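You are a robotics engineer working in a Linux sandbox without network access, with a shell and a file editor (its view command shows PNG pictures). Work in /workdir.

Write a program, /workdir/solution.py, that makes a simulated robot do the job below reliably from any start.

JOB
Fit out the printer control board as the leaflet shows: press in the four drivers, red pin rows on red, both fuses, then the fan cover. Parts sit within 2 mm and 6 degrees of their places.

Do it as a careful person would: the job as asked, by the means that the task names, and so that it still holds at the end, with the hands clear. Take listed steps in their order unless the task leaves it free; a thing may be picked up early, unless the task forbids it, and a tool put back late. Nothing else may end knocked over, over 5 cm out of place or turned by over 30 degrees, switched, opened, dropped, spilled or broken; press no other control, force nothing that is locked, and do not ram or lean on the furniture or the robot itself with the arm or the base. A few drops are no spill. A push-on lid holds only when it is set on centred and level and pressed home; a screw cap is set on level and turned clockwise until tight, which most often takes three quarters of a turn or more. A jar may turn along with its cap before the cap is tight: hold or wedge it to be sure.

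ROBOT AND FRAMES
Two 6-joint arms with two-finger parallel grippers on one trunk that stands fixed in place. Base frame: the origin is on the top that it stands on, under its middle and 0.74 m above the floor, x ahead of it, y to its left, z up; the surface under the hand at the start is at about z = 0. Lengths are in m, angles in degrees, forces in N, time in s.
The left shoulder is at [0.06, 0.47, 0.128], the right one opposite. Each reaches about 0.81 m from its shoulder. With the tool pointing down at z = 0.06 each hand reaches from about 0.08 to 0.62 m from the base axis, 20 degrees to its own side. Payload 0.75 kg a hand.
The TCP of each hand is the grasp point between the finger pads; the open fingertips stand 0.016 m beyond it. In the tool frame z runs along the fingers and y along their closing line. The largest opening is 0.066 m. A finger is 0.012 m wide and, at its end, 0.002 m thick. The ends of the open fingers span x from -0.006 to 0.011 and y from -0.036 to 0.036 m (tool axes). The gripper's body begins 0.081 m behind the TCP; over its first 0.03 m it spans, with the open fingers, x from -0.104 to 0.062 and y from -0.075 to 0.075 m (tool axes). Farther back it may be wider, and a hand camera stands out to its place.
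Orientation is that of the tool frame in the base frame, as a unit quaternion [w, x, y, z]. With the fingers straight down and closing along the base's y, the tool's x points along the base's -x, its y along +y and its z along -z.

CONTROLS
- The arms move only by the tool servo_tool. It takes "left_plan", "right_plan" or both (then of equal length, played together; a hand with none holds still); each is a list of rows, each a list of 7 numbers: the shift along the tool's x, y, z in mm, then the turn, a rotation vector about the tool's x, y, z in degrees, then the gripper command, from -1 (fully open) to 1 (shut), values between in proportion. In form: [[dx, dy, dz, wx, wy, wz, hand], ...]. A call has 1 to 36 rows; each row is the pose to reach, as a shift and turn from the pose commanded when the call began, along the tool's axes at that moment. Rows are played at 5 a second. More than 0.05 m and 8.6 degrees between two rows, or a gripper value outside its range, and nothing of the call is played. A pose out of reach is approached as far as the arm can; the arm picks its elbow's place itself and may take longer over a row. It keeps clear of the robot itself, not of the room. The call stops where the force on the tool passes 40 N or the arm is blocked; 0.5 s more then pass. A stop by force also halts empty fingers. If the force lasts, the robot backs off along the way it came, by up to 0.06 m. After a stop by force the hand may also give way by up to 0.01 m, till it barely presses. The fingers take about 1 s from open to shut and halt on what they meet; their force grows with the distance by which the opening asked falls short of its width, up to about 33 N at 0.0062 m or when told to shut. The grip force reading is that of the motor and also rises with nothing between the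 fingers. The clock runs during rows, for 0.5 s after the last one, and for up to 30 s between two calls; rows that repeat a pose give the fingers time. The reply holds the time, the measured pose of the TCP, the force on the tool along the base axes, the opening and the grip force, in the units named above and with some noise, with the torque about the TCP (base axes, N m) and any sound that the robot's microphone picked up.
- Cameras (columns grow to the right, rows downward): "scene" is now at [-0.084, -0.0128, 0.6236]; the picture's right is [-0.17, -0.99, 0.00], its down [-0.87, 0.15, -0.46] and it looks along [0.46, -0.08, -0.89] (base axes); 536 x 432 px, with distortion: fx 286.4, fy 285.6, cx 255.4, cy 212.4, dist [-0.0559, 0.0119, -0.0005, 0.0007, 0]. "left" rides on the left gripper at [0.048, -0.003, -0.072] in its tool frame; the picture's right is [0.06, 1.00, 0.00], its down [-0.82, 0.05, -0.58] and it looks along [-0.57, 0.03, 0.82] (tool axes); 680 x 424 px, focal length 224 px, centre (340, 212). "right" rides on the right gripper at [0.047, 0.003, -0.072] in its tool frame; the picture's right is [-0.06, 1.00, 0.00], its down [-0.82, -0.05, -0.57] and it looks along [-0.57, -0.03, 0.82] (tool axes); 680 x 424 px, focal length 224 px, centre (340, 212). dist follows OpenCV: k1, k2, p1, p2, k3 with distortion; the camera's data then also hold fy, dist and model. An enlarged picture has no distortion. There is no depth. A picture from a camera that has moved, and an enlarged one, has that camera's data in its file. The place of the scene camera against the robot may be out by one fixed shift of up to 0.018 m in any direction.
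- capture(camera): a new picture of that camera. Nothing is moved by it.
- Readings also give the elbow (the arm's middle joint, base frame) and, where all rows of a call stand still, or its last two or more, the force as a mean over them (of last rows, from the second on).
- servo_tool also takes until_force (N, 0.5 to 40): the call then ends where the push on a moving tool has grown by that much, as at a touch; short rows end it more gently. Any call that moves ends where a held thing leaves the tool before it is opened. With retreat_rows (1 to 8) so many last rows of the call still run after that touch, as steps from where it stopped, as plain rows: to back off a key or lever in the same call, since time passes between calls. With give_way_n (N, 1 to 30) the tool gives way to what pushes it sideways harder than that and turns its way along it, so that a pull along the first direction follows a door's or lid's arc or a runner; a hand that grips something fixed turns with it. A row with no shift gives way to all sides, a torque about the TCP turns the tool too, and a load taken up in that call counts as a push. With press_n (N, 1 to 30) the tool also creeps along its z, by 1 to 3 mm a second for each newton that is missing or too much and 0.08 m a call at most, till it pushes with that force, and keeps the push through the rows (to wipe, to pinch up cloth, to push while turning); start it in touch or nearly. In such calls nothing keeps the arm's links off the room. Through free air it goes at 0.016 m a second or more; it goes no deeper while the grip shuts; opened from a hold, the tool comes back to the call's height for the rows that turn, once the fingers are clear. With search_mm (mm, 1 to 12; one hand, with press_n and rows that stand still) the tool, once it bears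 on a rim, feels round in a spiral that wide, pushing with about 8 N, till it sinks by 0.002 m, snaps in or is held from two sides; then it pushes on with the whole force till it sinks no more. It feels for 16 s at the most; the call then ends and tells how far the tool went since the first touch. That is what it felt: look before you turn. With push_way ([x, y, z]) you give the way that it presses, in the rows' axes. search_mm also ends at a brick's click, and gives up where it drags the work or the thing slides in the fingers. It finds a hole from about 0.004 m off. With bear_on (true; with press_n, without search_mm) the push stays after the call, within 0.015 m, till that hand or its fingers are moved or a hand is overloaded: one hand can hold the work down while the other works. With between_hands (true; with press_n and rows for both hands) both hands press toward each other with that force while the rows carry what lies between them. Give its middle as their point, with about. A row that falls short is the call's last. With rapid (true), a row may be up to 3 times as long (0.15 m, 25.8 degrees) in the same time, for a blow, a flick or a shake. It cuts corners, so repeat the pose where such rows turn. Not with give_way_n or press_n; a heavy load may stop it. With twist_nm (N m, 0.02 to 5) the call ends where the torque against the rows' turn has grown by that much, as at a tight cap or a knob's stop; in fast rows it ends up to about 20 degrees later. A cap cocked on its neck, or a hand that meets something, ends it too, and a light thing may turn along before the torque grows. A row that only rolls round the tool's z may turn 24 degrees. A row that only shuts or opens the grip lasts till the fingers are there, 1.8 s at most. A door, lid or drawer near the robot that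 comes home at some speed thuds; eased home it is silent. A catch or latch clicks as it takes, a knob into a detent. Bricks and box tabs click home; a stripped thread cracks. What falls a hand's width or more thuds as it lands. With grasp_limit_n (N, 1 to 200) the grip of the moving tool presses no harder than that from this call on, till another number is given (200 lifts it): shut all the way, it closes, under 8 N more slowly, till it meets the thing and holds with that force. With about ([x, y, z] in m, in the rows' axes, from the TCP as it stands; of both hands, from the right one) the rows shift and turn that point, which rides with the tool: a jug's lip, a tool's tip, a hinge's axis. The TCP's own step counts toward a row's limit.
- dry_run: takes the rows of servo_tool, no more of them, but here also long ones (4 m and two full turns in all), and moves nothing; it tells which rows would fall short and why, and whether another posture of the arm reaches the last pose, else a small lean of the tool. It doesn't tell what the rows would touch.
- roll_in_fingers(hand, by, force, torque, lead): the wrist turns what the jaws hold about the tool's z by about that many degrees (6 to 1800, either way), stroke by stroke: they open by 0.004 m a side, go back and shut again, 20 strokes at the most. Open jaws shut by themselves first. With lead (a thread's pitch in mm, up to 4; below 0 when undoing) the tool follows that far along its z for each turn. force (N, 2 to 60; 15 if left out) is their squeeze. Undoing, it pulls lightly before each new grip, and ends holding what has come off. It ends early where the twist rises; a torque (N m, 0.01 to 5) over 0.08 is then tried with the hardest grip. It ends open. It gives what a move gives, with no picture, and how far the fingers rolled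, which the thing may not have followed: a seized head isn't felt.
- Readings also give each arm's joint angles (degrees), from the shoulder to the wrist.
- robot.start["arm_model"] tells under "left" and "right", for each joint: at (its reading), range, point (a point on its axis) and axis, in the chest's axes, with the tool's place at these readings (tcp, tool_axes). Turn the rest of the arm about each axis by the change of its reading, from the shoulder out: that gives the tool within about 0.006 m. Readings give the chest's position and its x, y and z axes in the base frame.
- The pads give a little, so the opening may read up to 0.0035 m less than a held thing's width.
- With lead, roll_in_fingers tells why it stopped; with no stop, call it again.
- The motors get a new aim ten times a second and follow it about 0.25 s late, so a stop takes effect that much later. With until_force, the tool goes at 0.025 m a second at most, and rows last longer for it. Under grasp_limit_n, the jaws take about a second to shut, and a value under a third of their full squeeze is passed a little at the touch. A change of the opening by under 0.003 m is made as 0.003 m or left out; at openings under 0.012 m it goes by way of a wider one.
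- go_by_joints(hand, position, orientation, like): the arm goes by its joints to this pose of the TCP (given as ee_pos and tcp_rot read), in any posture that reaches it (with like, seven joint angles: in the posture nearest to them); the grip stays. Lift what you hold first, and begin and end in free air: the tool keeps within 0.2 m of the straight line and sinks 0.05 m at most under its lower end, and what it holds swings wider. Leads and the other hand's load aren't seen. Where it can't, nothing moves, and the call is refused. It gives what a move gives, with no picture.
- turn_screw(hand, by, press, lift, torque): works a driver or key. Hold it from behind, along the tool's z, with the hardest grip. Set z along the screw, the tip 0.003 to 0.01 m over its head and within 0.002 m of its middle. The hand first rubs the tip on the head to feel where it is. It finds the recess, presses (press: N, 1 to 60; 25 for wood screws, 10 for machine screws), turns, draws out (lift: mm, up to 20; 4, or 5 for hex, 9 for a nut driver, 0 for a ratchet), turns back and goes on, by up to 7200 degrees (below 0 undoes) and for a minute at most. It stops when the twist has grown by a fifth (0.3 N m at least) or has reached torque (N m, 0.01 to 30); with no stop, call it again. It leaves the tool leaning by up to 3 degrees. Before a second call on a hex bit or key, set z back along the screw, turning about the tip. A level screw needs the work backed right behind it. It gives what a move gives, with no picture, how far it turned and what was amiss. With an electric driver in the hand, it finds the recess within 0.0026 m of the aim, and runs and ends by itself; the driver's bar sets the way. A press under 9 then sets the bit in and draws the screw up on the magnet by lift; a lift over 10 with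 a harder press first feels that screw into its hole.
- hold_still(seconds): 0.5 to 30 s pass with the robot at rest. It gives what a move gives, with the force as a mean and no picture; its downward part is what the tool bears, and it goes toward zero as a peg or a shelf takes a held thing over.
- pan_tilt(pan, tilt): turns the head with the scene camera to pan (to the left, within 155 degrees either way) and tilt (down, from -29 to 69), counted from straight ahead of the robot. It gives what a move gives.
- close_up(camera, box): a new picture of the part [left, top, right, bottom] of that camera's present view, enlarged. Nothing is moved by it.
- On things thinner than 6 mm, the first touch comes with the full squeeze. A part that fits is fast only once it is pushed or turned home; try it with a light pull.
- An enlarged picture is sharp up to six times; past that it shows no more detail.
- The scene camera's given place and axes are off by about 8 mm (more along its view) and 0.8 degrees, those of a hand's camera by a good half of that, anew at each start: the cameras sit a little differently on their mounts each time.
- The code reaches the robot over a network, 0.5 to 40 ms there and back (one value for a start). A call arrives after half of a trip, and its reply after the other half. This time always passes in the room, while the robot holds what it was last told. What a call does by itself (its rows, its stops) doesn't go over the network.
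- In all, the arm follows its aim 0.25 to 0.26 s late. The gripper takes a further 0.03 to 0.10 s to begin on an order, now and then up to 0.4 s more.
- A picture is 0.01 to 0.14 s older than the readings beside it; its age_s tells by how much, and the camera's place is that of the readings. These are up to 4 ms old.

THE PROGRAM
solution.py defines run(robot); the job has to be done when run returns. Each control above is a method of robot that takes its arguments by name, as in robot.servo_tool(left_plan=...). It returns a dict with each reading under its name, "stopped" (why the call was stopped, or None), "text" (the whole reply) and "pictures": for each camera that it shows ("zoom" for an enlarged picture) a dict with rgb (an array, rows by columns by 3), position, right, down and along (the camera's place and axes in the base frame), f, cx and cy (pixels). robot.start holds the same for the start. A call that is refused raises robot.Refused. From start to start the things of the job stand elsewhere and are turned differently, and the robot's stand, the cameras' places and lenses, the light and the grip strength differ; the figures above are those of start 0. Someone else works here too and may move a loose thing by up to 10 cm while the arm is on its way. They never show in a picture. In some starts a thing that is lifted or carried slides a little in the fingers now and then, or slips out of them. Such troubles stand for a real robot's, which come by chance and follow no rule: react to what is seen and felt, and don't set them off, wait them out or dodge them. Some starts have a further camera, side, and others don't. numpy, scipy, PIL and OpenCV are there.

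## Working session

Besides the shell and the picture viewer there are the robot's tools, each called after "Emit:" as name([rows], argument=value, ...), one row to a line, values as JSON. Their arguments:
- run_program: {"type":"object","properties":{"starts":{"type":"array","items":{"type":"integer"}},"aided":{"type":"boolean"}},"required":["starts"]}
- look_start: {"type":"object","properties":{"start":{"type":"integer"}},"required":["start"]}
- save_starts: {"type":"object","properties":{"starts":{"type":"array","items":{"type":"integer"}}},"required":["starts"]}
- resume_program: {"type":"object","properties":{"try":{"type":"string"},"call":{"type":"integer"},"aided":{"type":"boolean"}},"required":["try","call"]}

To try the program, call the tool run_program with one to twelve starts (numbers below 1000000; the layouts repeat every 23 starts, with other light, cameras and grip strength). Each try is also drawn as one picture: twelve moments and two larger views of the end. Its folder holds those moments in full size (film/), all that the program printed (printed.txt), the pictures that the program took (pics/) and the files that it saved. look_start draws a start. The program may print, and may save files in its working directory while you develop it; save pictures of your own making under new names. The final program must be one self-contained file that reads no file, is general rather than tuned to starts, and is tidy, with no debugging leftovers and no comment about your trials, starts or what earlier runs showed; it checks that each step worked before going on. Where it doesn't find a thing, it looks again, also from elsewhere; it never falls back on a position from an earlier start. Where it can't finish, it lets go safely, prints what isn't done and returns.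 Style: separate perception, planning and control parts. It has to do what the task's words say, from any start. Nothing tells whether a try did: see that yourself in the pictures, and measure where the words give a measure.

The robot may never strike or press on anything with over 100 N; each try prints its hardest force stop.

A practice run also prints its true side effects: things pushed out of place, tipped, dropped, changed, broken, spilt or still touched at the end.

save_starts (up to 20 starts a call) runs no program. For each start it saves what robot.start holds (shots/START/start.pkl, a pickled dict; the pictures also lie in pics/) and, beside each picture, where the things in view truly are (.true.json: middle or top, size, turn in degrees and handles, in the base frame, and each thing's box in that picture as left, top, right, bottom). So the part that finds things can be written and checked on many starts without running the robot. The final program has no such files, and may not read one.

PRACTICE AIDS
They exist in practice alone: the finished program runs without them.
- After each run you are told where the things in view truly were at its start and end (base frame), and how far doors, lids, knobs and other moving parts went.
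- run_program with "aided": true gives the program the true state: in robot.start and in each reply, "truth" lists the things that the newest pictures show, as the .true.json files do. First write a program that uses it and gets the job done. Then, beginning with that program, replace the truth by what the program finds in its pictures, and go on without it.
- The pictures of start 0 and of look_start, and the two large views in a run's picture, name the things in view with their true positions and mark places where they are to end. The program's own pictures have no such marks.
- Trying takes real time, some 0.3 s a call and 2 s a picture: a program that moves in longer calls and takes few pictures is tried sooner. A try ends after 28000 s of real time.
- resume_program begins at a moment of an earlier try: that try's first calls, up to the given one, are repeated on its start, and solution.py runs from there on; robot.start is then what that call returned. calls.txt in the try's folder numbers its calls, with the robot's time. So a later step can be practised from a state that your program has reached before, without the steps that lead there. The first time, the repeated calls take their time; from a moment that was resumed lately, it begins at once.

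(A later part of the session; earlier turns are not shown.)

```bash
cd /workdir; ls runs/004_start0 runs/004_start0/*; head -c 3000 runs/004_start0/printed.txt; cat runs/004_start0/calls.txt
```

```text
runs/004_start0/calls.txt
runs/004_start0/film.png
runs/004_start0/printed.txt
runs/004_start0/solution.py

runs/004_start0:
calls.txt
film
film.png
pics
printed.txt
solution.py

runs/004_start0/film:
00_0s.png
01_0s.png
02_0s.png
03_0s.png
04_0s.png
05_0s.png
06_4s.png
07_4s.png
08_4s.png
09_4s.png
10_4s.png
11_4s.png

runs/004_start0/pics:
000_left.json
000_left.png
000_right.json
000_right.png
000_scene.json
000_scene.png
003_zoom.json
003_zoom.png
004_zoom.json
004_zoom.png
005_zoom.json
005_zoom.png
006_zoom.json
006_zoom.png
007_zoom.json
007_zoom.png
008_zoom.json
008_zoom.png
009_zoom.json
009_zoom.png
010_zoom.json
010_zoom.png
['Refused', '_answer', '_n', 'start']
t: 2.3
left_ee_pos: [0.3021, 0.3481, 0.2432]
left_tcp_rot: [-0.012, 0.001, 1.0, 0.005]
left_wrist_force: [5.3, -3.6, 3.8]
left_torque: [0.09, 0.2, 0.0]
left_opening: 0.066
left_finger_force: 0.0
left_joint angles: [26.6, -15.6, 0.0, 103.7, 0.1, 93.5, 26.5]
left_elbow: [0.0389, 0.4802, 0.4329]
right_ee_pos: [0.4098, -0.3158, 0.2378]
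right_tcp_rot: [-0.004, 0.0, 1.0, -0.004]
right_wrist_force: [-0.2, -1.0, -0.4]
right_torque: [0.05, -0.02, 0.03]
right_opening: 0.066
right_finger_force: 0.0
right_joint angles: [23.9, 4.9, 0.0, 82.1, -0.2, 93.7, 23.9]
right_elbow: [0.138, -0.4361, 0.4219]
chest position: [-0.0002, 0.0001, 0.1281]
chest axes: [[1.0, 0.0, 0.0], [0.0, 1.0, 0.0], [0.0, 0.0, 1.0]]
head pan, tilt: [-9.6, 62.4]
dict_keys(['stopped', 'text', 't', 'left_ee_pos', 'left_tcp_rot', 'left_wrist_force', 'left_torque', 'left_opening', 'left_finger_force', 'left_joint angles', 'left_elbow', 'right_ee_pos', 'right_tcp_rot', 'right_wrist_force', 'right_torque', 'right_opening', 'right_finger_force', 'right_joint angles', 'right_elbow', 'chest position', 'chest axes', 'head pan, tilt', 'truth', 'pictures'])
t: 3.5
left_ee_pos: [0.3015, 0.3487, 0.2426]
left_tcp_rot: [-0.013, 0.001, 1.0, 0.005]
left_wrist_force: [3.8, -1.7, 1.7]
left_torque: [0.05, 0.08, -0.01]
left_opening: 0.066
left_finger_force: 0.2
left_joint angles: [26.6, -15.7, 0.0, 103.9, 0.1, 93.4, 26.5]
left_elbow: [0.0389, 0.4811, 0.4329]
right_ee_pos: [0.4098, -0.3158, 0.2378]
right_tcp_rot: [-0.004, 0.0, 1.0, -0.004]
right_wrist_force: [-1.4, -0.8, -0.8]
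right_torque: [0.06, -0.02, 0.0]
right_opening: 0.066
right_finger_force: 0.1
right_joint angles: [23.9, 4.9, 0.0, 82.1, -0.2, 93.7, 23.9]
right_elbow: [0.138, -0.4361, 0.4219]
chest position: [-0.0002, 0.0001, 0.1281]
chest axes: [[1.0, 0.0, 0.0], [0.0, 1.0, 0.0], [0.0, 0.0, 1.0]]
head pan, tilt: [-0.1, 45.0]
dict_keys([])
[170, 100, 350, 245] (434, 536, 3) {'position': array([-5.85e-02, -1.00e-04,  6.51e-01]), 'right': array([-0.0012, -1.    ,  0.    ]), 'down': array([-0.7069,  0.0008, -0.7073]), 'along': array([ 0.7073, -0.0008, -0.7069]), 'f': 841.2, 'cx': 254.4, 'cy': 336.3, 'age_s': 0.027} None
[180, 110, 270, 182] (434, 536, 3) {'position': array([-5.85e-02, -1.00e-04,  6.51e-01]), 'right': array([-0.0012, -1.    ,  0.    ]), 'down': array([-0.7069,  0.0008, -0.7073]), 'along': array([ 0.7073, -0.0008, -0.7069]), 'f': 1686.6, 'cx': 449.3, 'cy': 612.2, 'age_s': 0.037} None
[255, 110, 345, 182] (434, 536, 3) {'position': array([-5.85e-02, -1.00e-04,  6.51e-01]), 'right': array([-0.0011, -1.    ,  0.    ]), 'down': array([-0.7069,  0.0008, -0.7073]), 'along': array([ 0.7073, -0.0008, -0.7069]), 'f': 1686.6, 'cx': 2.5, 'cy': 612.4, 'age_s': 0.047} None
[180, 160, 270, 232] (434, 536, 3) {'position': array([-5.85e-02, -1.00e-04,  6.51e-01]), 'right': array([-0.0011, -1.    ,  0.    ]), 'down': array([-0.7069,  0.0008, -0.7073]), 'along': array([ 0.7073, -0.0008, -0.7069]), 'f': 1696.5, 'cx': 449.3, 'c1 2.3 s go_by_joints
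2 3.5 s pan_tilt
3 3.5 s close_up
4 3.5 s close_up
5 3.5 s close_up
6 3.5 s close_up
7 3.5 s close_up
8 3.5 s close_up
9 3.5 s close_up
10 3.5 s close_up
```

View /workdir/runs/004_start0/film.png

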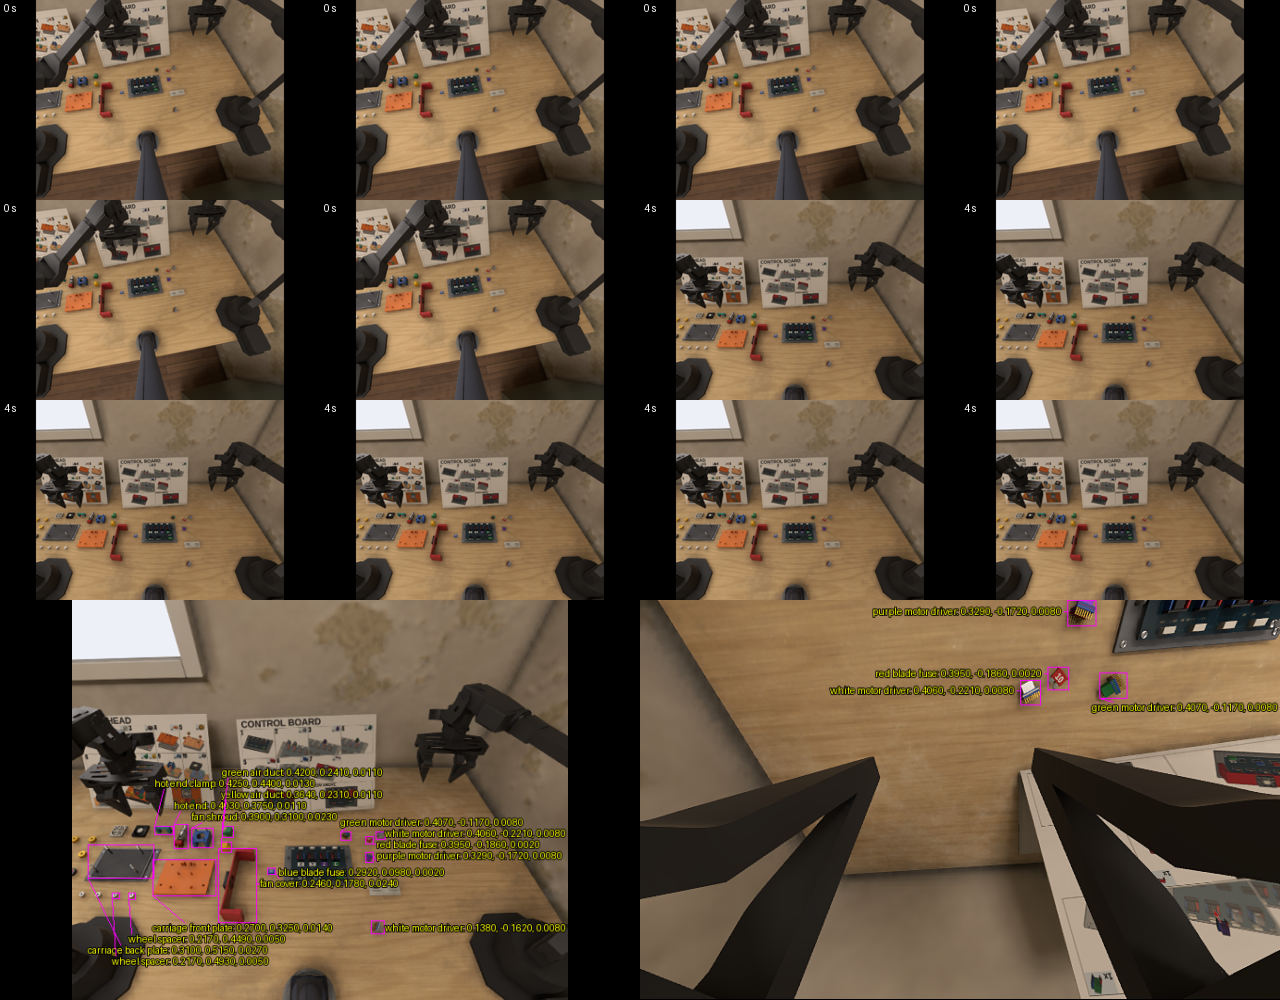

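```bash
cd /workdir; mkdir -p tools v; cat > tools/mont.py <<'EOF'
import sys, cv2, numpy as np
def mont(ims, cols, scale=1.0):
    h=max(i.shape[0] for i in ims); w=max(i.shape[1] for i in ims)
    rows=(len(ims)+cols-1)//cols
    out=np.zeros((rows*h,cols*w,3),np.uint8)
    for k,i in enumerate(ims):
        out[k//cols*h:k//cols*h+i.shape[0],k%cols*w:k%cols*w+i.shape[1]]=i
    if scale!=1: out=cv2.resize(out,None,fx=scale,fy=scale,interpolation=cv2.INTER_AREA if scale<1 else cv2.INTER_CUBIC)
    return out
if __name__=='__main__':
    out=sys.argv[1]; cols=int(sys.argv[2]); scale=float(sys.argv[3])
    ims=[]
    for f in sys.argv[4:]:
        i=cv2.imread(f); cv2.putText(i,f.split('/')[-1][:-4],(3,14),0,0.5,(0,255,255),1); ims.append(i)
    cv2.imwrite(out,mont(ims,cols,scale))
EOF
P=runs/004_start0/pics; python3 tools/mont.py v/a.png 2 1.3 $P/004_zoom.png $P/005_zoom.png $P/006_zoom.png $P/007_zoom.png;  python3 tools/mont.py v/b.png 2 1.3 $P/003_zoom.png $P/008_zoom.png $P/009_zoom.png $P/010_zoom.png
```

```text
(no output)
```

View /workdir/v/a.png

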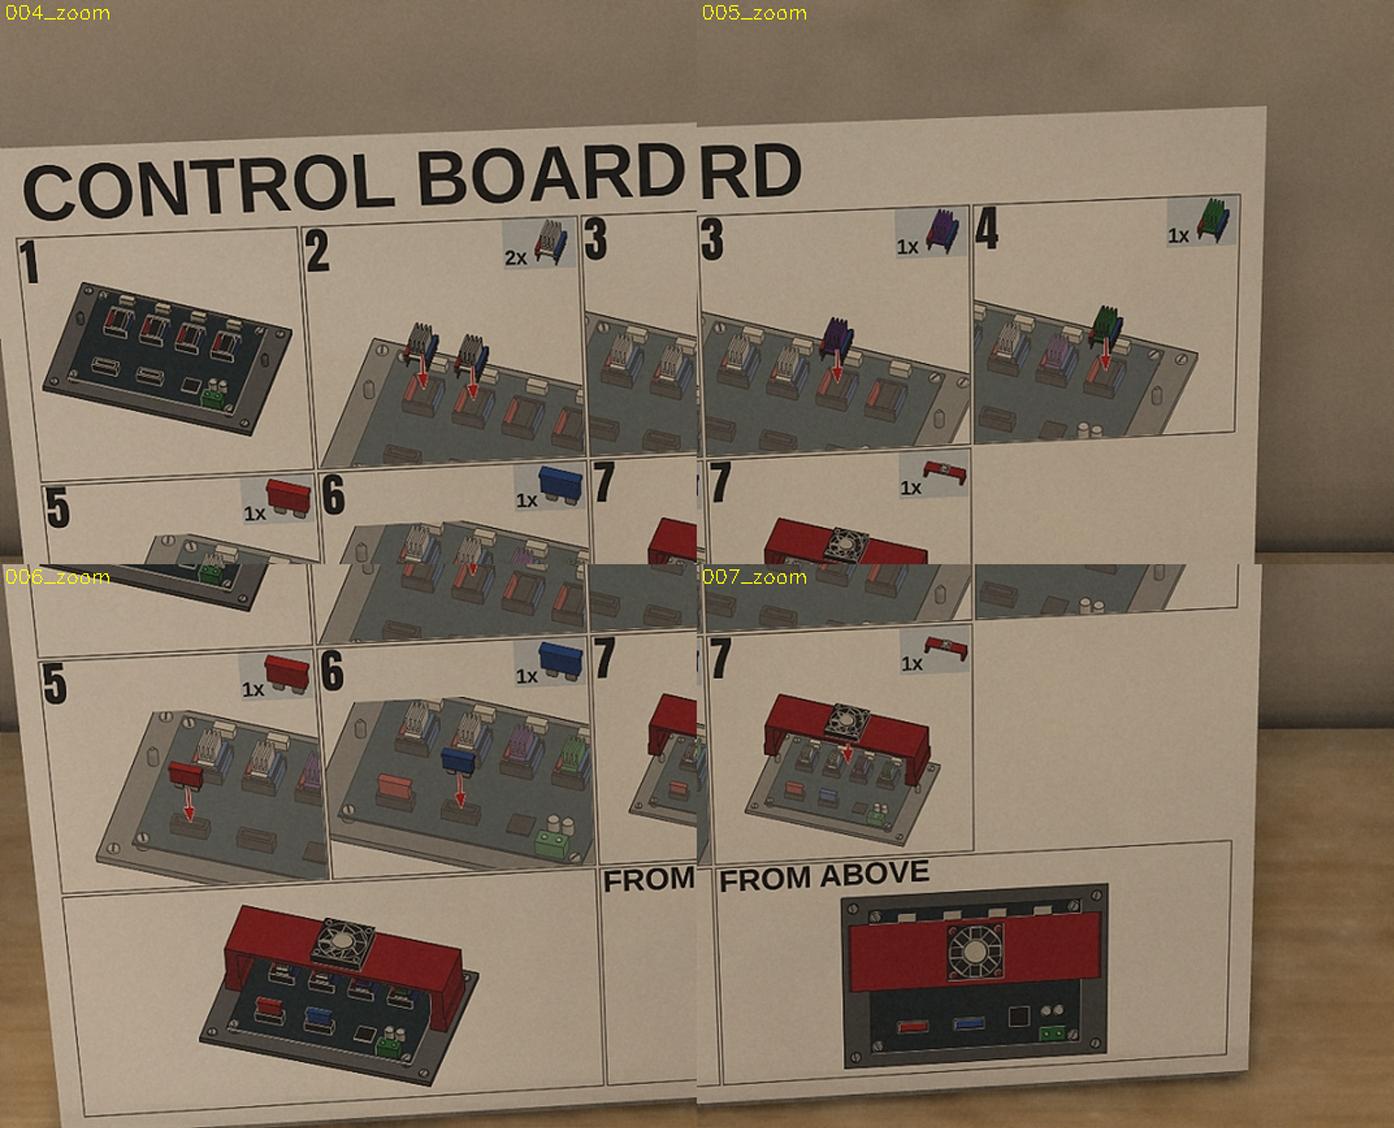

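View /workdir/v/b.png

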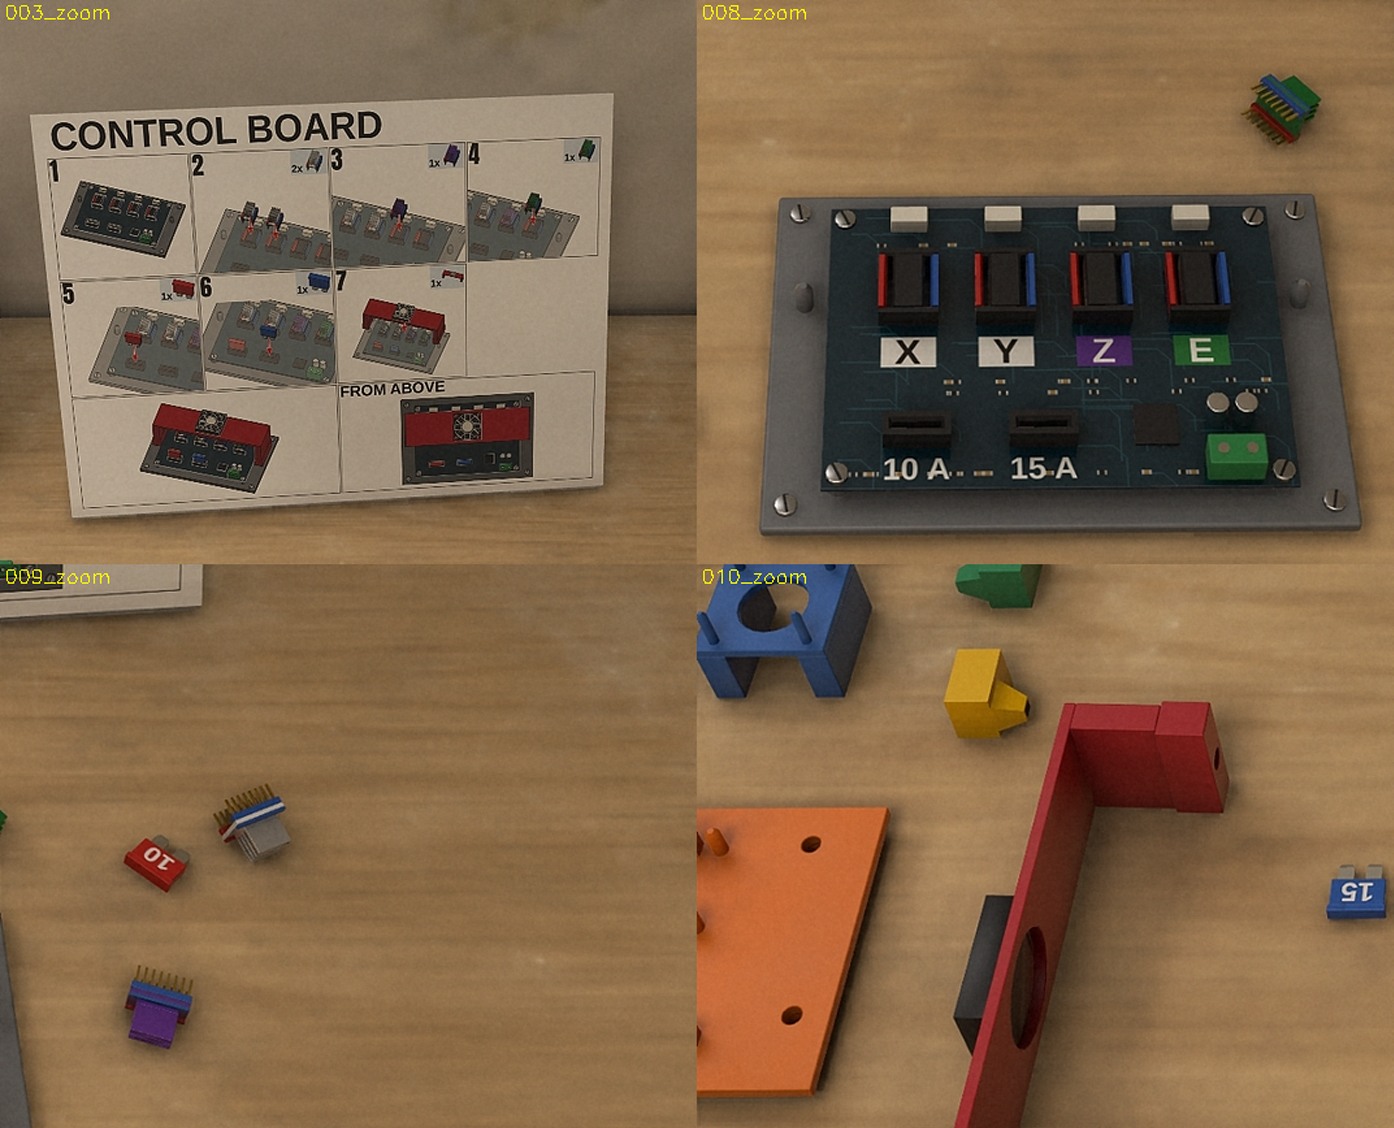

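```bash
cd /workdir; python3 -c "
import pickle,cv2,sys
sys.path.insert(0,'tools')
from mont import mont
ims=[]
for s in range(23):
    d=pickle.load(open(f'shots/{s}/start.pkl','rb'))
    p=d['pictures']['scene']
    i=p['rgb'][:,:,::-1].copy(); cv2.putText(i,str(s),(3,30),0,1,(0,255,255),2); ims.append(i)
    print(s,i.shape,p['position'],p['f'],p['cx'],p['cy'],p['dist'],d['head pan, tilt'],d['left_ee_pos'],d['right_ee_pos'],d['pictures']['left']['f'],d['pictures']['left']['rgb'].shape,d['chest position'], 'dist' in d['pictures']['left'], list(d['pictures']))
cv2.imwrite('v/a.png',mont(ims[:12],4,0.8)); cv2.imwrite('v/b.png',mont(ims[12:],4,0.8))
"
```

```text
0 (432, 536, 3) [-0.084  -0.0128  0.6236] 286.4 255.4 212.4 [-0.0559  0.0119 -0.0005  0.0007  0.    ] [-9.6, 62.4] [0.353, 0.0337, 0.2154] [0.4096, -0.3156, 0.2377] 224.4 (424, 680, 3) [-0.0002, 0.0001, 0.1281] False ['scene', 'right', 'left']
1 (432, 536, 3) [-0.0663 -0.0056  0.6404] 263.0 255.4 212.4 [-0.0559  0.0119 -0.0005  0.0007  0.    ] [-3.4, 51.1] [0.2895, 0.0236, 0.2595] [0.3415, -0.3322, 0.2503] 224.4 (424, 680, 3) [0.0001, -0.0002, 0.1282] False ['scene', 'right', 'left']
2 (432, 536, 3) [-0.078  -0.0055  0.628 ] 286.9 255.4 212.4 [-0.0559  0.0119 -0.0005  0.0007  0.    ] [-3.8, 59.2] [0.3474, 0.0696, 0.2153] [0.3765, -0.2745, 0.2171] 224.4 (424, 680, 3) [0.0, -0.0001, 0.128] False ['scene', 'right', 'left']
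3 (432, 536, 3) [-0.083   0.0007  0.6236] 247.4 255.4 212.4 [-0.0559  0.0119 -0.0005  0.0007  0.    ] [0.5, 62.4] [0.3286, 0.133, 0.2164] [0.3227, -0.1464, 0.2155] 224.4 (424, 680, 3) [0.0, -0.0001, 0.1279] False ['scene', 'right', 'left']
4 (432, 536, 3) [-0.0787  0.0065  0.6275] 293.8 255.4 212.4 [-0.0559  0.0119 -0.0005  0.0007  0.    ] [4.5, 59.6] [0.3158, 0.1599, 0.2592] [0.3211, -0.1506, 0.2167] 224.4 (424, 680, 3) [-0.0, 0.0001, 0.128] False ['scene', 'right', 'left']
5 (432, 536, 3) [-0.0813 -0.0084  0.6253] 290.9 255.4 212.4 [-0.0559  0.0119 -0.0005  0.0007  0.    ] [-6.1, 61.1] [0.3515, 0.0478, 0.2153] [0.2966, -0.1941, 0.2858] 224.4 (424, 680, 3) [-0.0, -0.0001, 0.1281] False ['scene', 'right', 'left']
6 (432, 536, 3) [-0.0732 -0.0065  0.6328] 297.6 255.4 212.4 [-0.0559  0.0119 -0.0005  0.0007  0.    ] [-4.3, 56.0] [0.2897, 0.0218, 0.2153] [0.3094, -0.282, 0.3335] 224.4 (424, 680, 3) [0.0001, 0.0001, 0.1278] False ['scene', 'right', 'left']
7 (432, 536, 3) [-0.0728  0.0112  0.6337] 281.1 255.4 212.4 [-0.0559  0.0119 -0.0005  0.0007  0.    ] [7.4, 55.3] [0.3452, 0.0794, 0.2149] [0.3143, -0.1652, 0.2805] 224.4 (424, 680, 3) [0.0002, -0.0, 0.1281] False ['scene', 'right', 'left']
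8 (432, 536, 3) [-0.091  -0.0264  0.6211] 269.1 255.4 212.4 [-0.0559  0.0119 -0.0005  0.0007  0.    ] [-20.9, 64.3] [0.3958, 0.4696, 0.2045] [0.2843, -0.3077, 0.3409] 224.4 (424, 680, 3) [-0.0001, 0.0002, 0.1279] False ['scene', 'right', 'left']
9 (432, 536, 3) [-0.0848 -0.0229  0.6249] 264.4 255.4 212.4 [-0.0559  0.0119 -0.0005  0.0007  0.    ] [-16.9, 61.4] [0.3967, 0.4695, 0.2903] [0.3164, -0.4456, 0.2949] 224.4 (424, 680, 3) [0.0001, 0.0001, 0.128] False ['scene', 'right', 'left']
10 (432, 536, 3) [-0.0785 -0.0157  0.6288] 233.5 255.4 212.4 [-0.0559  0.0119 -0.0005  0.0007  0.    ] [-10.9, 58.6] [0.3454, 0.0819, 0.2527] [0.3109, -0.1695, 0.2804] 224.4 (424, 680, 3) [0.0001, -0.0, 0.128] False ['scene', 'right', 'left']
11 (432, 536, 3) [-0.087   0.0064  0.6207] 257.8 255.4 212.4 [-0.0559  0.0119 -0.0005  0.0007  0.    ] [5.1, 64.6] [0.3493, 0.0603, 0.215] [0.3028, -0.1841, 0.2523] 224.4 (424, 680, 3) [-0.0002, 0.0001, 0.1282] False ['scene', 'right', 'left']
12 (432, 536, 3) [-0.0816 -0.0128  0.6256] 275.4 255.4 212.4 [-0.0559  0.0119 -0.0005  0.0007  0.    ] [-9.2, 60.9] [0.2897, 0.0136, 0.2151] [0.2889, -0.2051, 0.3116] 224.4 (424, 680, 3) [0.0, -0.0001, 0.128] False ['scene', 'right', 'left']
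13 (432, 536, 3) [-0.079  -0.0037  0.6271] 255.6 255.4 212.4 [-0.0559  0.0119 -0.0005  0.0007  0.    ] [-2.6, 59.9] [0.338, 0.1057, 0.2162] [0.3048, -0.1813, 0.2472] 224.4 (424, 680, 3) [0.0001, 0.0001, 0.128] False ['scene', 'right', 'left']
14 (432, 536, 3) [-0.0898  0.0127  0.6192] 278.2 255.4 212.4 [-0.0559  0.0119 -0.0005  0.0007  0.    ] [10.2, 65.8] [0.3617, 0.2102, 0.2168] [0.3285, -0.1351, 0.251] 224.4 (424, 680, 3) [0.0001, 0.0001, 0.1279] False ['scene', 'right', 'left']Traceback (most recent call last):
  File "<string>", line 10, in <module>
    print(s,i.shape,p['position'],p['f'],p['cx'],p['cy'],p['dist'],d['head pan, tilt'],d['left_ee_pos'],d['right_ee_pos'],d['pictures']['left']['f'],d['pictures']['left']['rgb'].shape,d['chest position'], 'dist' in d['pictures']['left'], list(d['pictures']))
                                                                   ~^^^^^^^^^^^^^^^^^^
KeyError: 'head pan, tilt'
```

View /workdir/v/a.png

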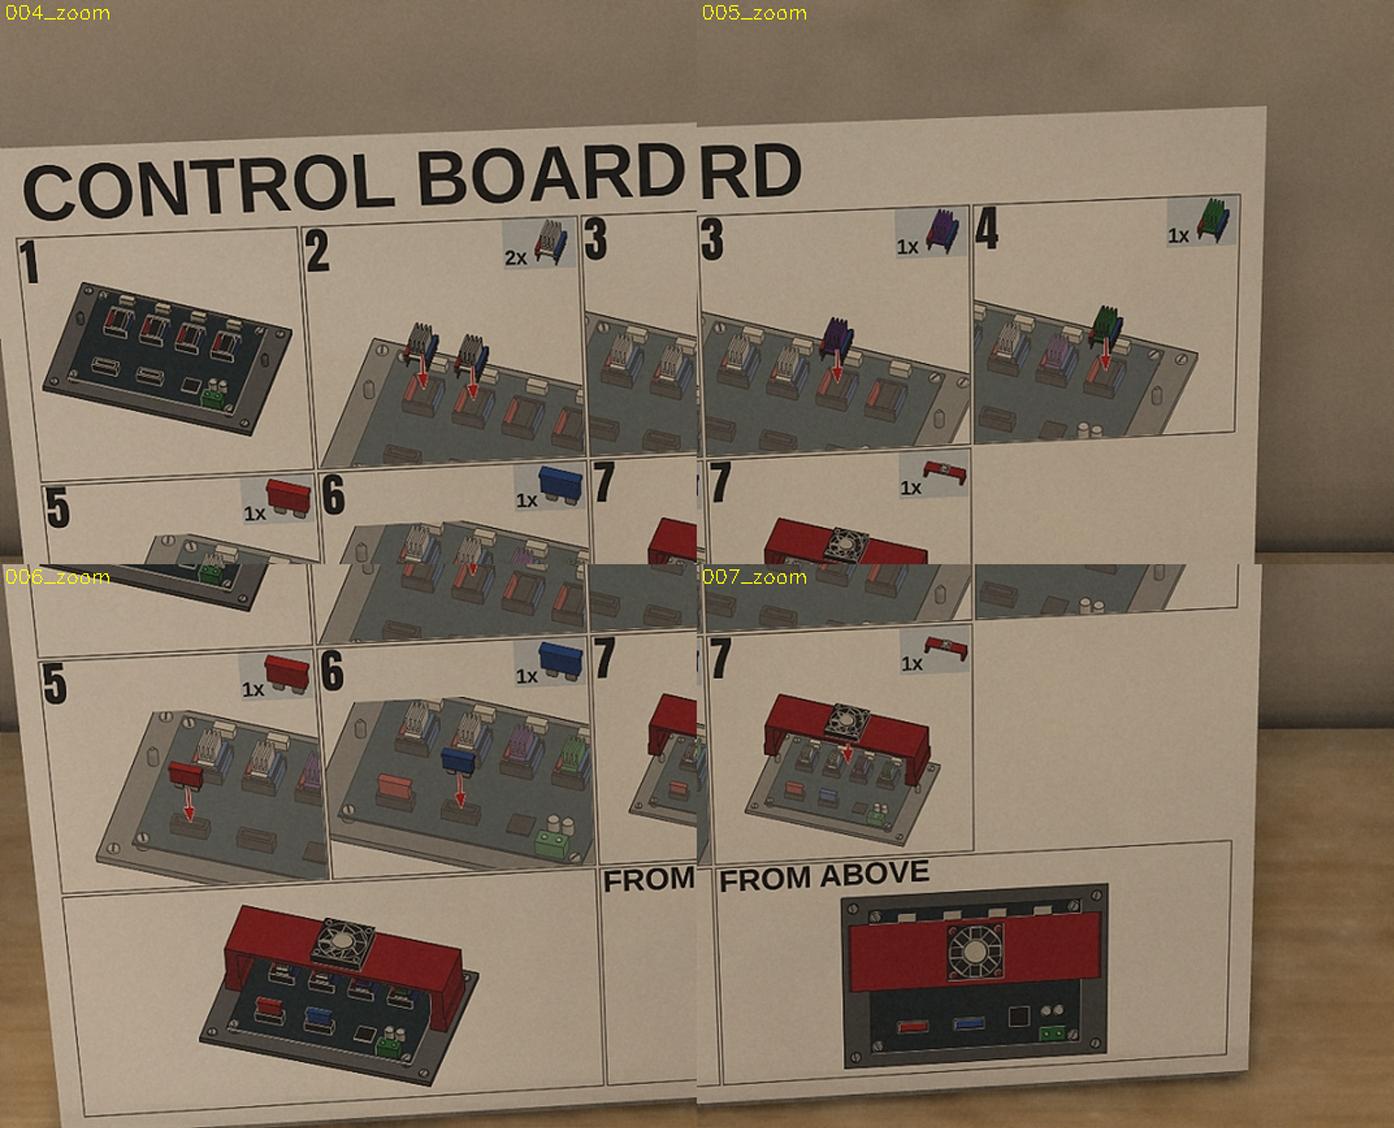

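```bash
cd /workdir; python3 -c "
import pickle,cv2,sys
sys.path.insert(0,'tools')
from mont import mont
ims=[]
for s in range(23):
    d=pickle.load(open(f'shots/{s}/start.pkl','rb'))
    p=d['pictures']['scene']
    i=p['rgb'][:,:,::-1].copy(); cv2.putText(i,str(s),(3,30),0,1,(0,255,255),2); ims.append(i)
    if s>=14:
        print(s,i.shape,p['position'],p['along'],p['f'],p.get('dist'),d.get('head pan, tilt'),d['left_ee_pos'],d['right_ee_pos'],d['pictures']['left']['f'],d['pictures']['left']['rgb'].shape,d.get('chest position'), list(d['pictures']), d['arm_model']['left']['point'][1])
        if 'side' in d['pictures']:
            p=d['pictures']['side']; print('   side',p['position'],p['along'],p['f'],p['rgb'].shape)
cv2.imwrite('v/a.png',mont(ims[:12],4,0.7)); cv2.imwrite('v/b.png',mont(ims[12:],4,0.7))
"
```

```text
14 (432, 536, 3) [-0.0898  0.0127  0.6192] [ 0.4035  0.0725 -0.9121] 278.2 [-0.0559  0.0119 -0.0005  0.0007  0.    ] [10.2, 65.8] [0.3617, 0.2102, 0.2168] [0.3285, -0.1351, 0.251] 224.4 (424, 680, 3) [0.0001, 0.0001, 0.1279] ['scene', 'right', 'left'] [0.06, 0.47, 0.0]
15 (432, 536, 3) [-1.9702 -0.4601  1.1198] [ 0.6537  0.6504 -0.3869] 249.2 [-0.0559  0.0119 -0.0005  0.0007  0.    ] None [0.3395, 0.102, 0.2443] [0.3255, -0.1401, 0.2433] 224.4 (424, 680, 3) [-0.0001, 0.0, 0.1281] ['scene', 'right', 'left'] [0.06, 0.47, 0.0]
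16 (432, 536, 3) [-1.7718  3.15    1.5284] [ 0.2946 -0.5413 -0.7876] 253.0 [-0.0559  0.0119 -0.0005  0.0007  0.    ] None [0.3139, 0.1645, 0.2496] [0.3471, -0.0688, 0.2152] 224.4 (424, 680, 3) [-0.0001, 0.0001, 0.1281] ['scene', 'right', 'left', 'side'] [0.06, 0.47, 0.0]
   side [-1.7386 -0.2948  1.5343] [ 0.5373  0.6135 -0.5787] 378.9 (608, 808, 3)
17 (432, 536, 3) [-1.7313 -0.3971  1.5073] [ 0.5493  0.6195 -0.5609] 254.6 [-0.0559  0.0119 -0.0005  0.0007  0.    ] None [0.3392, 0.103, 0.2362] [0.3323, -0.1224, 0.2647] 224.4 (424, 680, 3) [0.0, 0.0001, 0.1282] ['scene', 'right', 'left', 'side'] [0.06, 0.47, 0.0]
   side [ 0.5836 -0.3375  1.5009] [-0.4405  0.4325 -0.7867] 298.8 (608, 808, 3)
18 (432, 536, 3) [-0.0736 -0.0068  0.6324] [ 0.5544 -0.0433 -0.8311] 236.2 [-0.0559  0.0119 -0.0005  0.0007  0.    ] [-4.5, 56.2] [0.3487, 0.0646, 0.2154] [0.4213, -0.3491, 0.217] 224.4 (424, 680, 3) [-0.0, 0.0, 0.1281] ['scene', 'right', 'left'] [0.06, 0.47, 0.0]
19 (432, 536, 3) [-0.0853  0.0046  0.6218] [ 0.4412  0.0274 -0.897 ] 246.4 [-0.0559  0.0119 -0.0005  0.0007  0.    ] [3.5, 63.8] [0.3496, 0.0594, 0.2143] [0.3047, -0.1811, 0.2534] 224.4 (424, 680, 3) [-0.0002, 0.0, 0.1281] ['scene', 'right', 'left', 'side'] [0.06, 0.47, 0.0]
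   side [-1.7223 -0.4049  1.4312] [ 0.5482  0.6308 -0.5491] 372.1 (608, 808, 3)
20 (432, 536, 3) [-0.0862 -0.0085  0.6214] [ 0.4345 -0.0499 -0.8993] 286.4 [-0.0559  0.0119 -0.0005  0.0007  0.    ] [-6.5, 64.1] [0.3958, 0.4695, 0.2046] [0.2773, -0.3128, 0.3242] 224.4 (424, 680, 3) [-0.0001, -0.0, 0.1279] ['scene', 'right', 'left'] [0.06, 0.47, 0.0]
21 (432, 536, 3) [-2.0281 -0.4856  1.0358] [ 0.68    0.6447 -0.3493] 244.9 [-0.0559  0.0119 -0.0005  0.0007  0.    ] None [0.286, 0.0499, 0.2653] [0.3625, -0.3121, 0.2678] 224.4 (424, 680, 3) [0.0001, -0.0001, 0.1281] ['scene', 'right', 'left'] [0.06, 0.47, 0.0]
22 (432, 536, 3) [-0.0731 -0.0148  0.634 ] [ 0.5626 -0.0957 -0.8212] 228.6 [-0.0559  0.0119 -0.0005  0.0007  0.    ] [-9.7, 55.2] [0.3524, 0.0388, 0.215] [0.361, -0.3951, 0.2636] 224.4 (424, 680, 3) [-0.0001, 0.0, 0.1281] ['scene', 'right', 'left'] [0.06, 0.47, 0.0]
```

View /workdir/v/a.png

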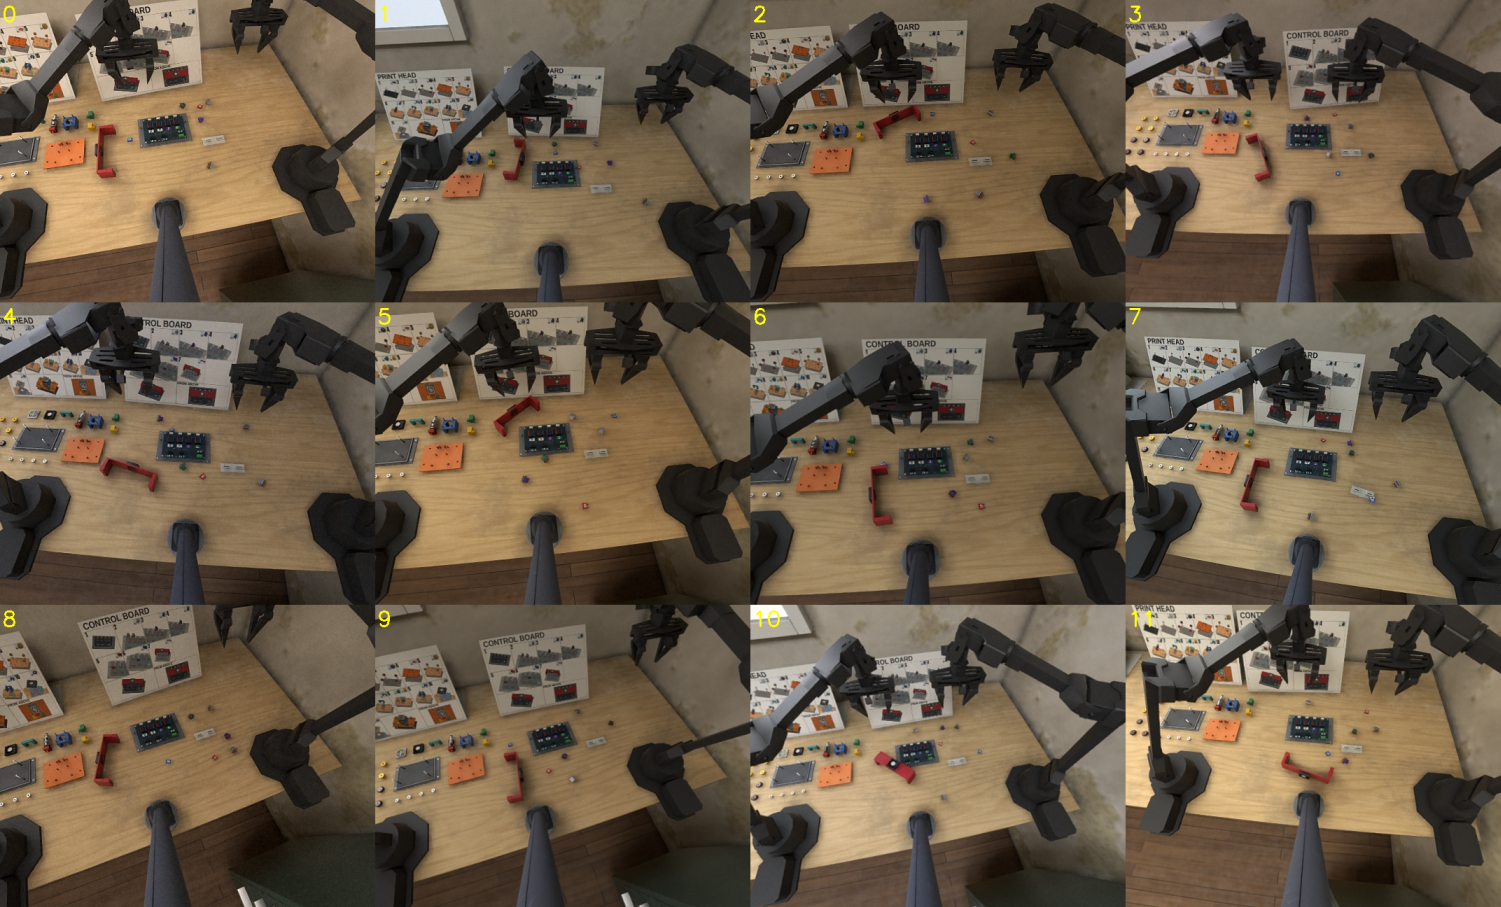

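View /workdir/v/b.png

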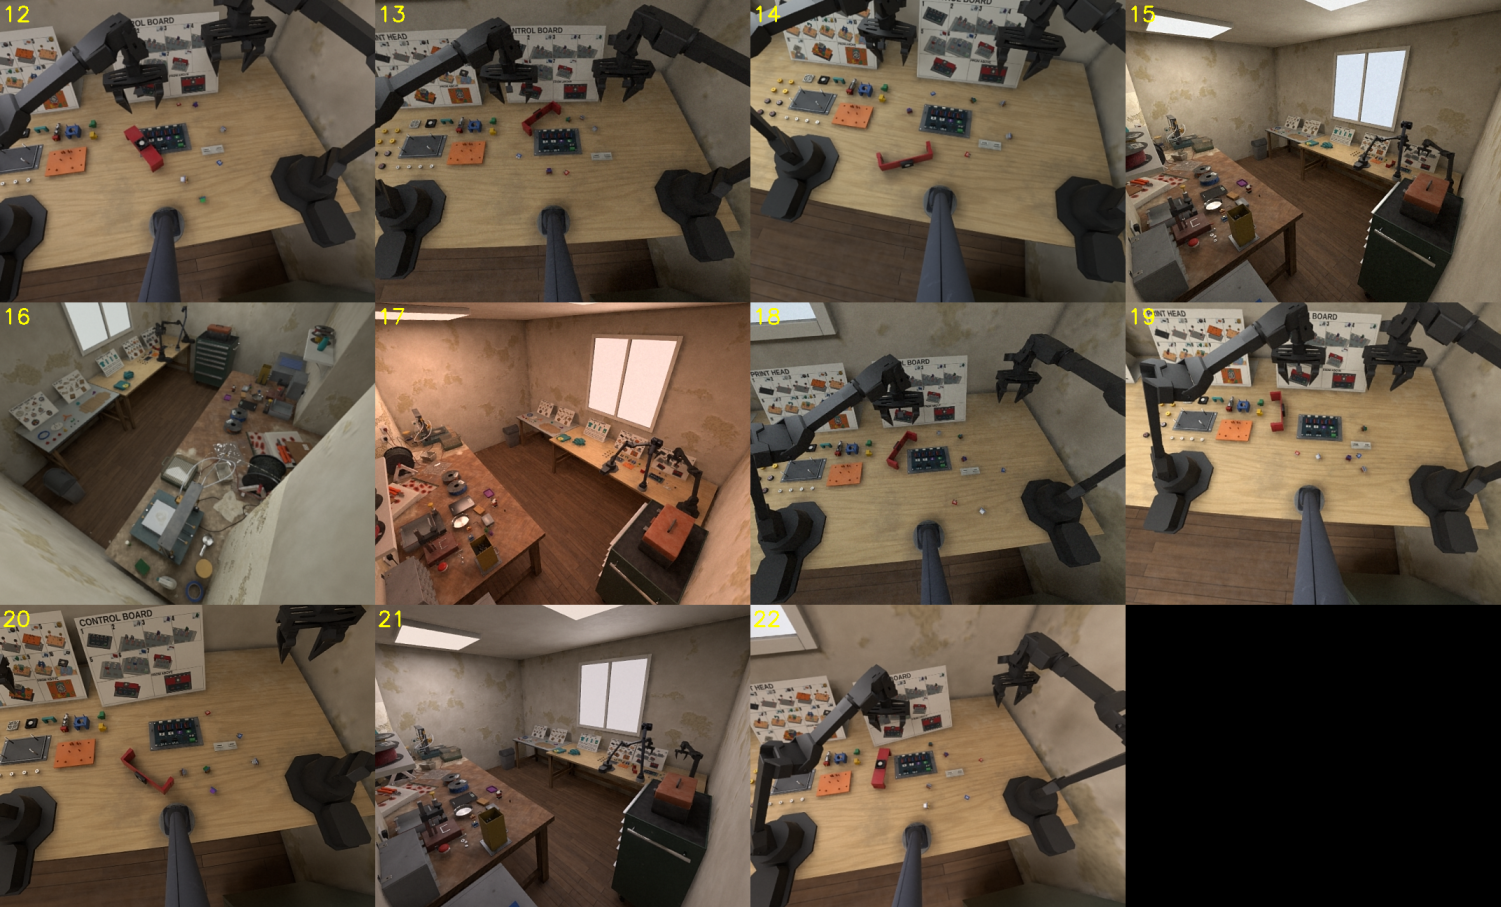

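```bash
cd /workdir; cat > solution.py <<'EOF'
import numpy as np, time
from scipy.spatial.transform import Rotation as Rot
def R_of(q): return Rot.from_quat([q[1],q[2],q[3],q[0]]).as_matrix()
def q_of(R):
    q=Rot.from_matrix(R).as_quat(); return [float(q[3]),float(q[0]),float(q[1]),float(q[2])]
np.set_printoptions(precision=2,suppress=True,linewidth=200)
def run(robot):
    r=robot.go_by_joints(hand='left',position=[0.3,0.35,0.25],orientation=[0,0,1,0])
    r=robot.go_by_joints(hand='right',position=[0.32,-0.05,0.10],orientation=[0,0,1,0])
    print(r['right_ee_pos'],r['right_tcp_rot'])
    d=robot.dry_run(right_plan=[[0,0,0,0,0,0,-1],[0,900,0,0,0,0,-1]])
    print(d)
    t0=time.time()
    r=robot.servo_tool(right_plan=[[0,0,0,0,0,0,-1]])
    print('time',time.time()-t0,r['pictures'].keys()); print(r['text'])
    p0=np.array(r['right_ee_pos']);R0=R_of(r['right_tcp_rot'])
    cmd=np.zeros(3)
    for ax in range(3):
        for st in [1,1,1,1,1,1,-1,-1,-1,-1,-1,-1,-1,-1,-1,1,1,1]:
            row=[0,0,0,0,0,0,-1]; row[ax]=st; cmd[ax]+=st
            r=robot.servo_tool(right_plan=[row])
            p=np.array(r['right_ee_pos'])
            print(cmd,R0.T@(p-p0)*1000,Rot.from_matrix(R0.T@R_of(r['right_tcp_rot'])).as_rotvec(degrees=True),r['right_wrist_force'],r['right_joint angles'],r['t'])
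    print('time',time.time()-t0)
    for k in range(3):
        r=robot.hold_still(seconds=1.0)
        print(R0.T@(np.array(r['right_ee_pos'])-p0)*1000)
    t0=time.time()
    r=robot.capture(camera='right')
    print('time',time.time()-t0,r.keys(),r['text'])
    r=robot.close_up(camera='right',box=[227,0,453,141])
    print('time',time.time()-t0,r.keys(),r['text'])
    r=robot.servo_tool(right_plan=[[0,0,0,0,0,0,1]])
    r=robot.capture(camera='right')
    r=robot.close_up(camera='right',box=[255,130,425,236])
EOF
```

```text
(no output)
```

Emit:
run_program(starts=[0])

```text
start 0: the program ran to its end; ended at 49 s after 66 calls; force stops 0; side effects: none; picture: runs/005_start0/film.png
truly, at the start (base frame, m): white motor driver middle [0.406, -0.221, 0.008], turned -156.0 degrees; white motor driver middle [0.138, -0.162, 0.008], turned -119.0 degrees; purple motor driver middle [0.329, -0.172, 0.008], turned 161.0 degrees; green motor driver middle [0.407, -0.117, 0.008], turned -51.0 degrees; red blade fuse middle [0.395, -0.186, 0.002], turned -135.0 degrees; blue blade fuse middle [0.292, 0.098, 0.002], turned -90.0 degrees; fan cover middle [0.246, 0.178, 0.024], turned 178.0 degrees; control board leaflet middle [0.598, -0.006, 0.133], turned -86.0 degrees; yellow air duct middle [0.364, 0.231, 0.011], turned -90.0 degrees; green air duct middle [0.42, 0.241, 0.011], turned -90.0 degrees; fuse holder middle [0.235, -0.198, 0.006], turned -90.0 degrees; fan shroud middle [0.39, 0.31, 0.023], turned -90.0 degrees; carriage front plate middle [0.27, 0.325, 0.014], turned -90.0 degrees; hot end middle [0.403, 0.375, 0.011], turned -90.0 degrees
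truly, at the end (base frame, m): white motor driver middle [0.406, -0.221, 0.008], turned -156.0 degrees; white motor driver middle [0.138, -0.162, 0.008], turned -119.0 degrees; purple motor driver middle [0.329, -0.172, 0.008], turned 161.0 degrees; green motor driver middle [0.407, -0.117, 0.008], turned -51.0 degrees; red blade fuse middle [0.395, -0.186, 0.002], turned -135.0 degrees; blue blade fuse middle [0.292, 0.098, 0.002], turned -90.0 degrees; fan cover middle [0.246, 0.178, 0.024], turned 178.0 degrees; fuse holder middle [0.235, -0.198, 0.006], turned -90.0 degrees; carriage front plate middle [0.27, 0.325, 0.014], turned -90.0 degrees; fan shroud middle [0.39, 0.31, 0.023], turned -90.0 degrees; hot end middle [0.403, 0.375, 0.011], turned -90.0 degrees; yellow air duct middle [0.364, 0.231, 0.011], turned -90.0 degrees; wheel spacer middle [0.217, 0.449, 0.005], turned 90.0 degrees; control board leaflet middle [0.598, -0.006, 0.133], turned -86.0 degrees; hot end clamp middle [0.425, 0.44, 0.013], turned -90.0 degrees; green air duct middle [0.42, 0.241, 0.011], turned -90.0 degrees
[58.1, 30.9, 0.0, 72.7, 0.2, 78.3, 58.0] 29.4
[0. 0. 0.] [0.28 1.55 8.58] [0.46 0.34 0.  ] [-4.8, -5.9, -3.8] [58.1, 30.9, 0.0, 72.7, 0.2, 78.3, 58.0] 30.1
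[0. 0. 1.] [0.18 1.65 8.38] [0.46 0.34 0.  ] [-1.1, -2.1, -0.2] [58.1, 30.9, 0.0, 72.7, 0.2, 78.3, 58.0] 30.8
[0. 0. 2.] [0.19 1.55 8.08] [0.46 0.34 0.  ] [0.2, -0.8, -0.6] [58.1, 30.9, 0.0, 72.6, 0.2, 78.3, 58.0] 31.5
[0. 0. 3.] [-0.11  1.95  8.07] [0.34 0.23 0.  ] [-0.2, -0.5, 0.6] [58.1, 30.9, 0.0, 72.6, 0.2, 78.2, 58.0] 32.2
[0. 0. 4.] [-0.31  2.45  8.05] [ 0.23  0.23 -0.  ] [-0.3, -2.0, -1.0] [58.1, 30.9, 0.0, 72.6, 0.2, 78.1, 58.0] 32.9
[0. 0. 5.] [-0.62  3.25  8.24] [-0.    0.11 -0.  ] [1.3, 2.3, 1.9] [58.1, 30.9, 0.0, 72.6, 0.2, 77.9, 58.0] 33.6
[0. 0. 6.] [-0.92  3.75  8.42] [-0.11 -0.   -0.  ] [3.6, 5.5, 2.4] [58.1, 30.9, 0.0, 72.7, 0.2, 77.6, 58.0] 34.3
[0. 0. 5.] [-0.92  3.65  8.52] [0. 0. 0.] [0.4, 1.6, 0.9] [58.1, 30.9, 0.0, 72.7, 0.2, 77.6, 58.0] 35.0
[0. 0. 4.] [-0.72  3.55  8.53] [0. 0. 0.] [0.7, -1.5, -1.1] [58.1, 30.9, 0.0, 72.7, 0.2, 77.7, 58.0] 35.8
[0. 0. 3.] [-0.42  3.05  8.44] [ 0.11  0.11 -0.  ] [-2.1, -2.9, -2.0] [58.1, 30.9, 0.0, 72.7, 0.2, 77.9, 58.0] 36.5
[0. 0. 2.] [-0.52  3.15  8.34] [ 0.11  0.11 -0.  ] [-1.8, -2.0, -1.8] [58.1, 30.9, 0.0, 72.7, 0.2, 77.9, 58.0] 37.2
[0. 0. 1.] [-0.32  2.85  8.25] [0.23 0.11 0.  ] [-0.5, -0.6, 0.0] [58.1, 30.9, 0.0, 72.6, 0.2, 78.0, 58.0] 37.9
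[0. 0. 0.] [-0.01  1.94  7.87] [ 0.34  0.34 -0.  ] [-1.4, -3.8, -2.6] [58.1, 30.9, 0.0, 72.6, 0.2, 78.2, 58.0] 38.6
[ 0.  0. -1.] [0.2  2.03 7.07] [0.46 0.23 0.  ] [-3.3, -6.7, -3.0] [58.1, 30.9, 0.0, 72.5, 0.2, 78.5, 58.0] 39.3
[ 0.  0. -2.] [0.2  1.92 6.87] [0.46 0.23 0.  ] [-3.7, -5.3, -3.3] [58.1, 30.9, 0.0, 72.4, 0.2, 78.6, 58.0] 40.0
[ 0.  0. -3.] [0.31 1.42 6.48] [ 0.57  0.46 -0.  ] [-2.9, -6.6, -3.0] [58.1, 30.9, 0.0, 72.4, 0.2, 78.8, 58.0] 40.7
[ 0.  0. -2.] [0.31 1.51 6.28] [ 0.57  0.46 -0.  ] [-3.9, -5.2, -3.2] [58.1, 30.9, 0.0, 72.3, 0.2, 78.8, 58.0] 41.5
[ 0.  0. -1.] [0.21 1.71 6.07] [ 0.57  0.46 -0.  ] [0.2, -1.1, -1.9] [58.1, 30.9, 0.0, 72.3, 0.2, 78.8, 58.0] 42.2
[0. 0. 0.] [0.02 1.91 5.97] [0.46 0.34 0.  ] [-0.6, -0.2, 0.4] [58.1, 30.9, 0.0, 72.3, 0.2, 78.7, 58.0] 42.9
time 16.985092401504517
[0.22 2.31 5.86]
[0.12 2.4  5.66]
[0.12 2.6  5.56]
time 0.3439979553222656 dict_keys(['stopped', 'text', 'taken', 'pictures']) taken
time 0.6272315979003906 dict_keys(['stopped', 'text', '3.01 times; it has an f, cx and cy of its own', 'pictures']) 3.01 times; it has an f, cx and cy of its own
```

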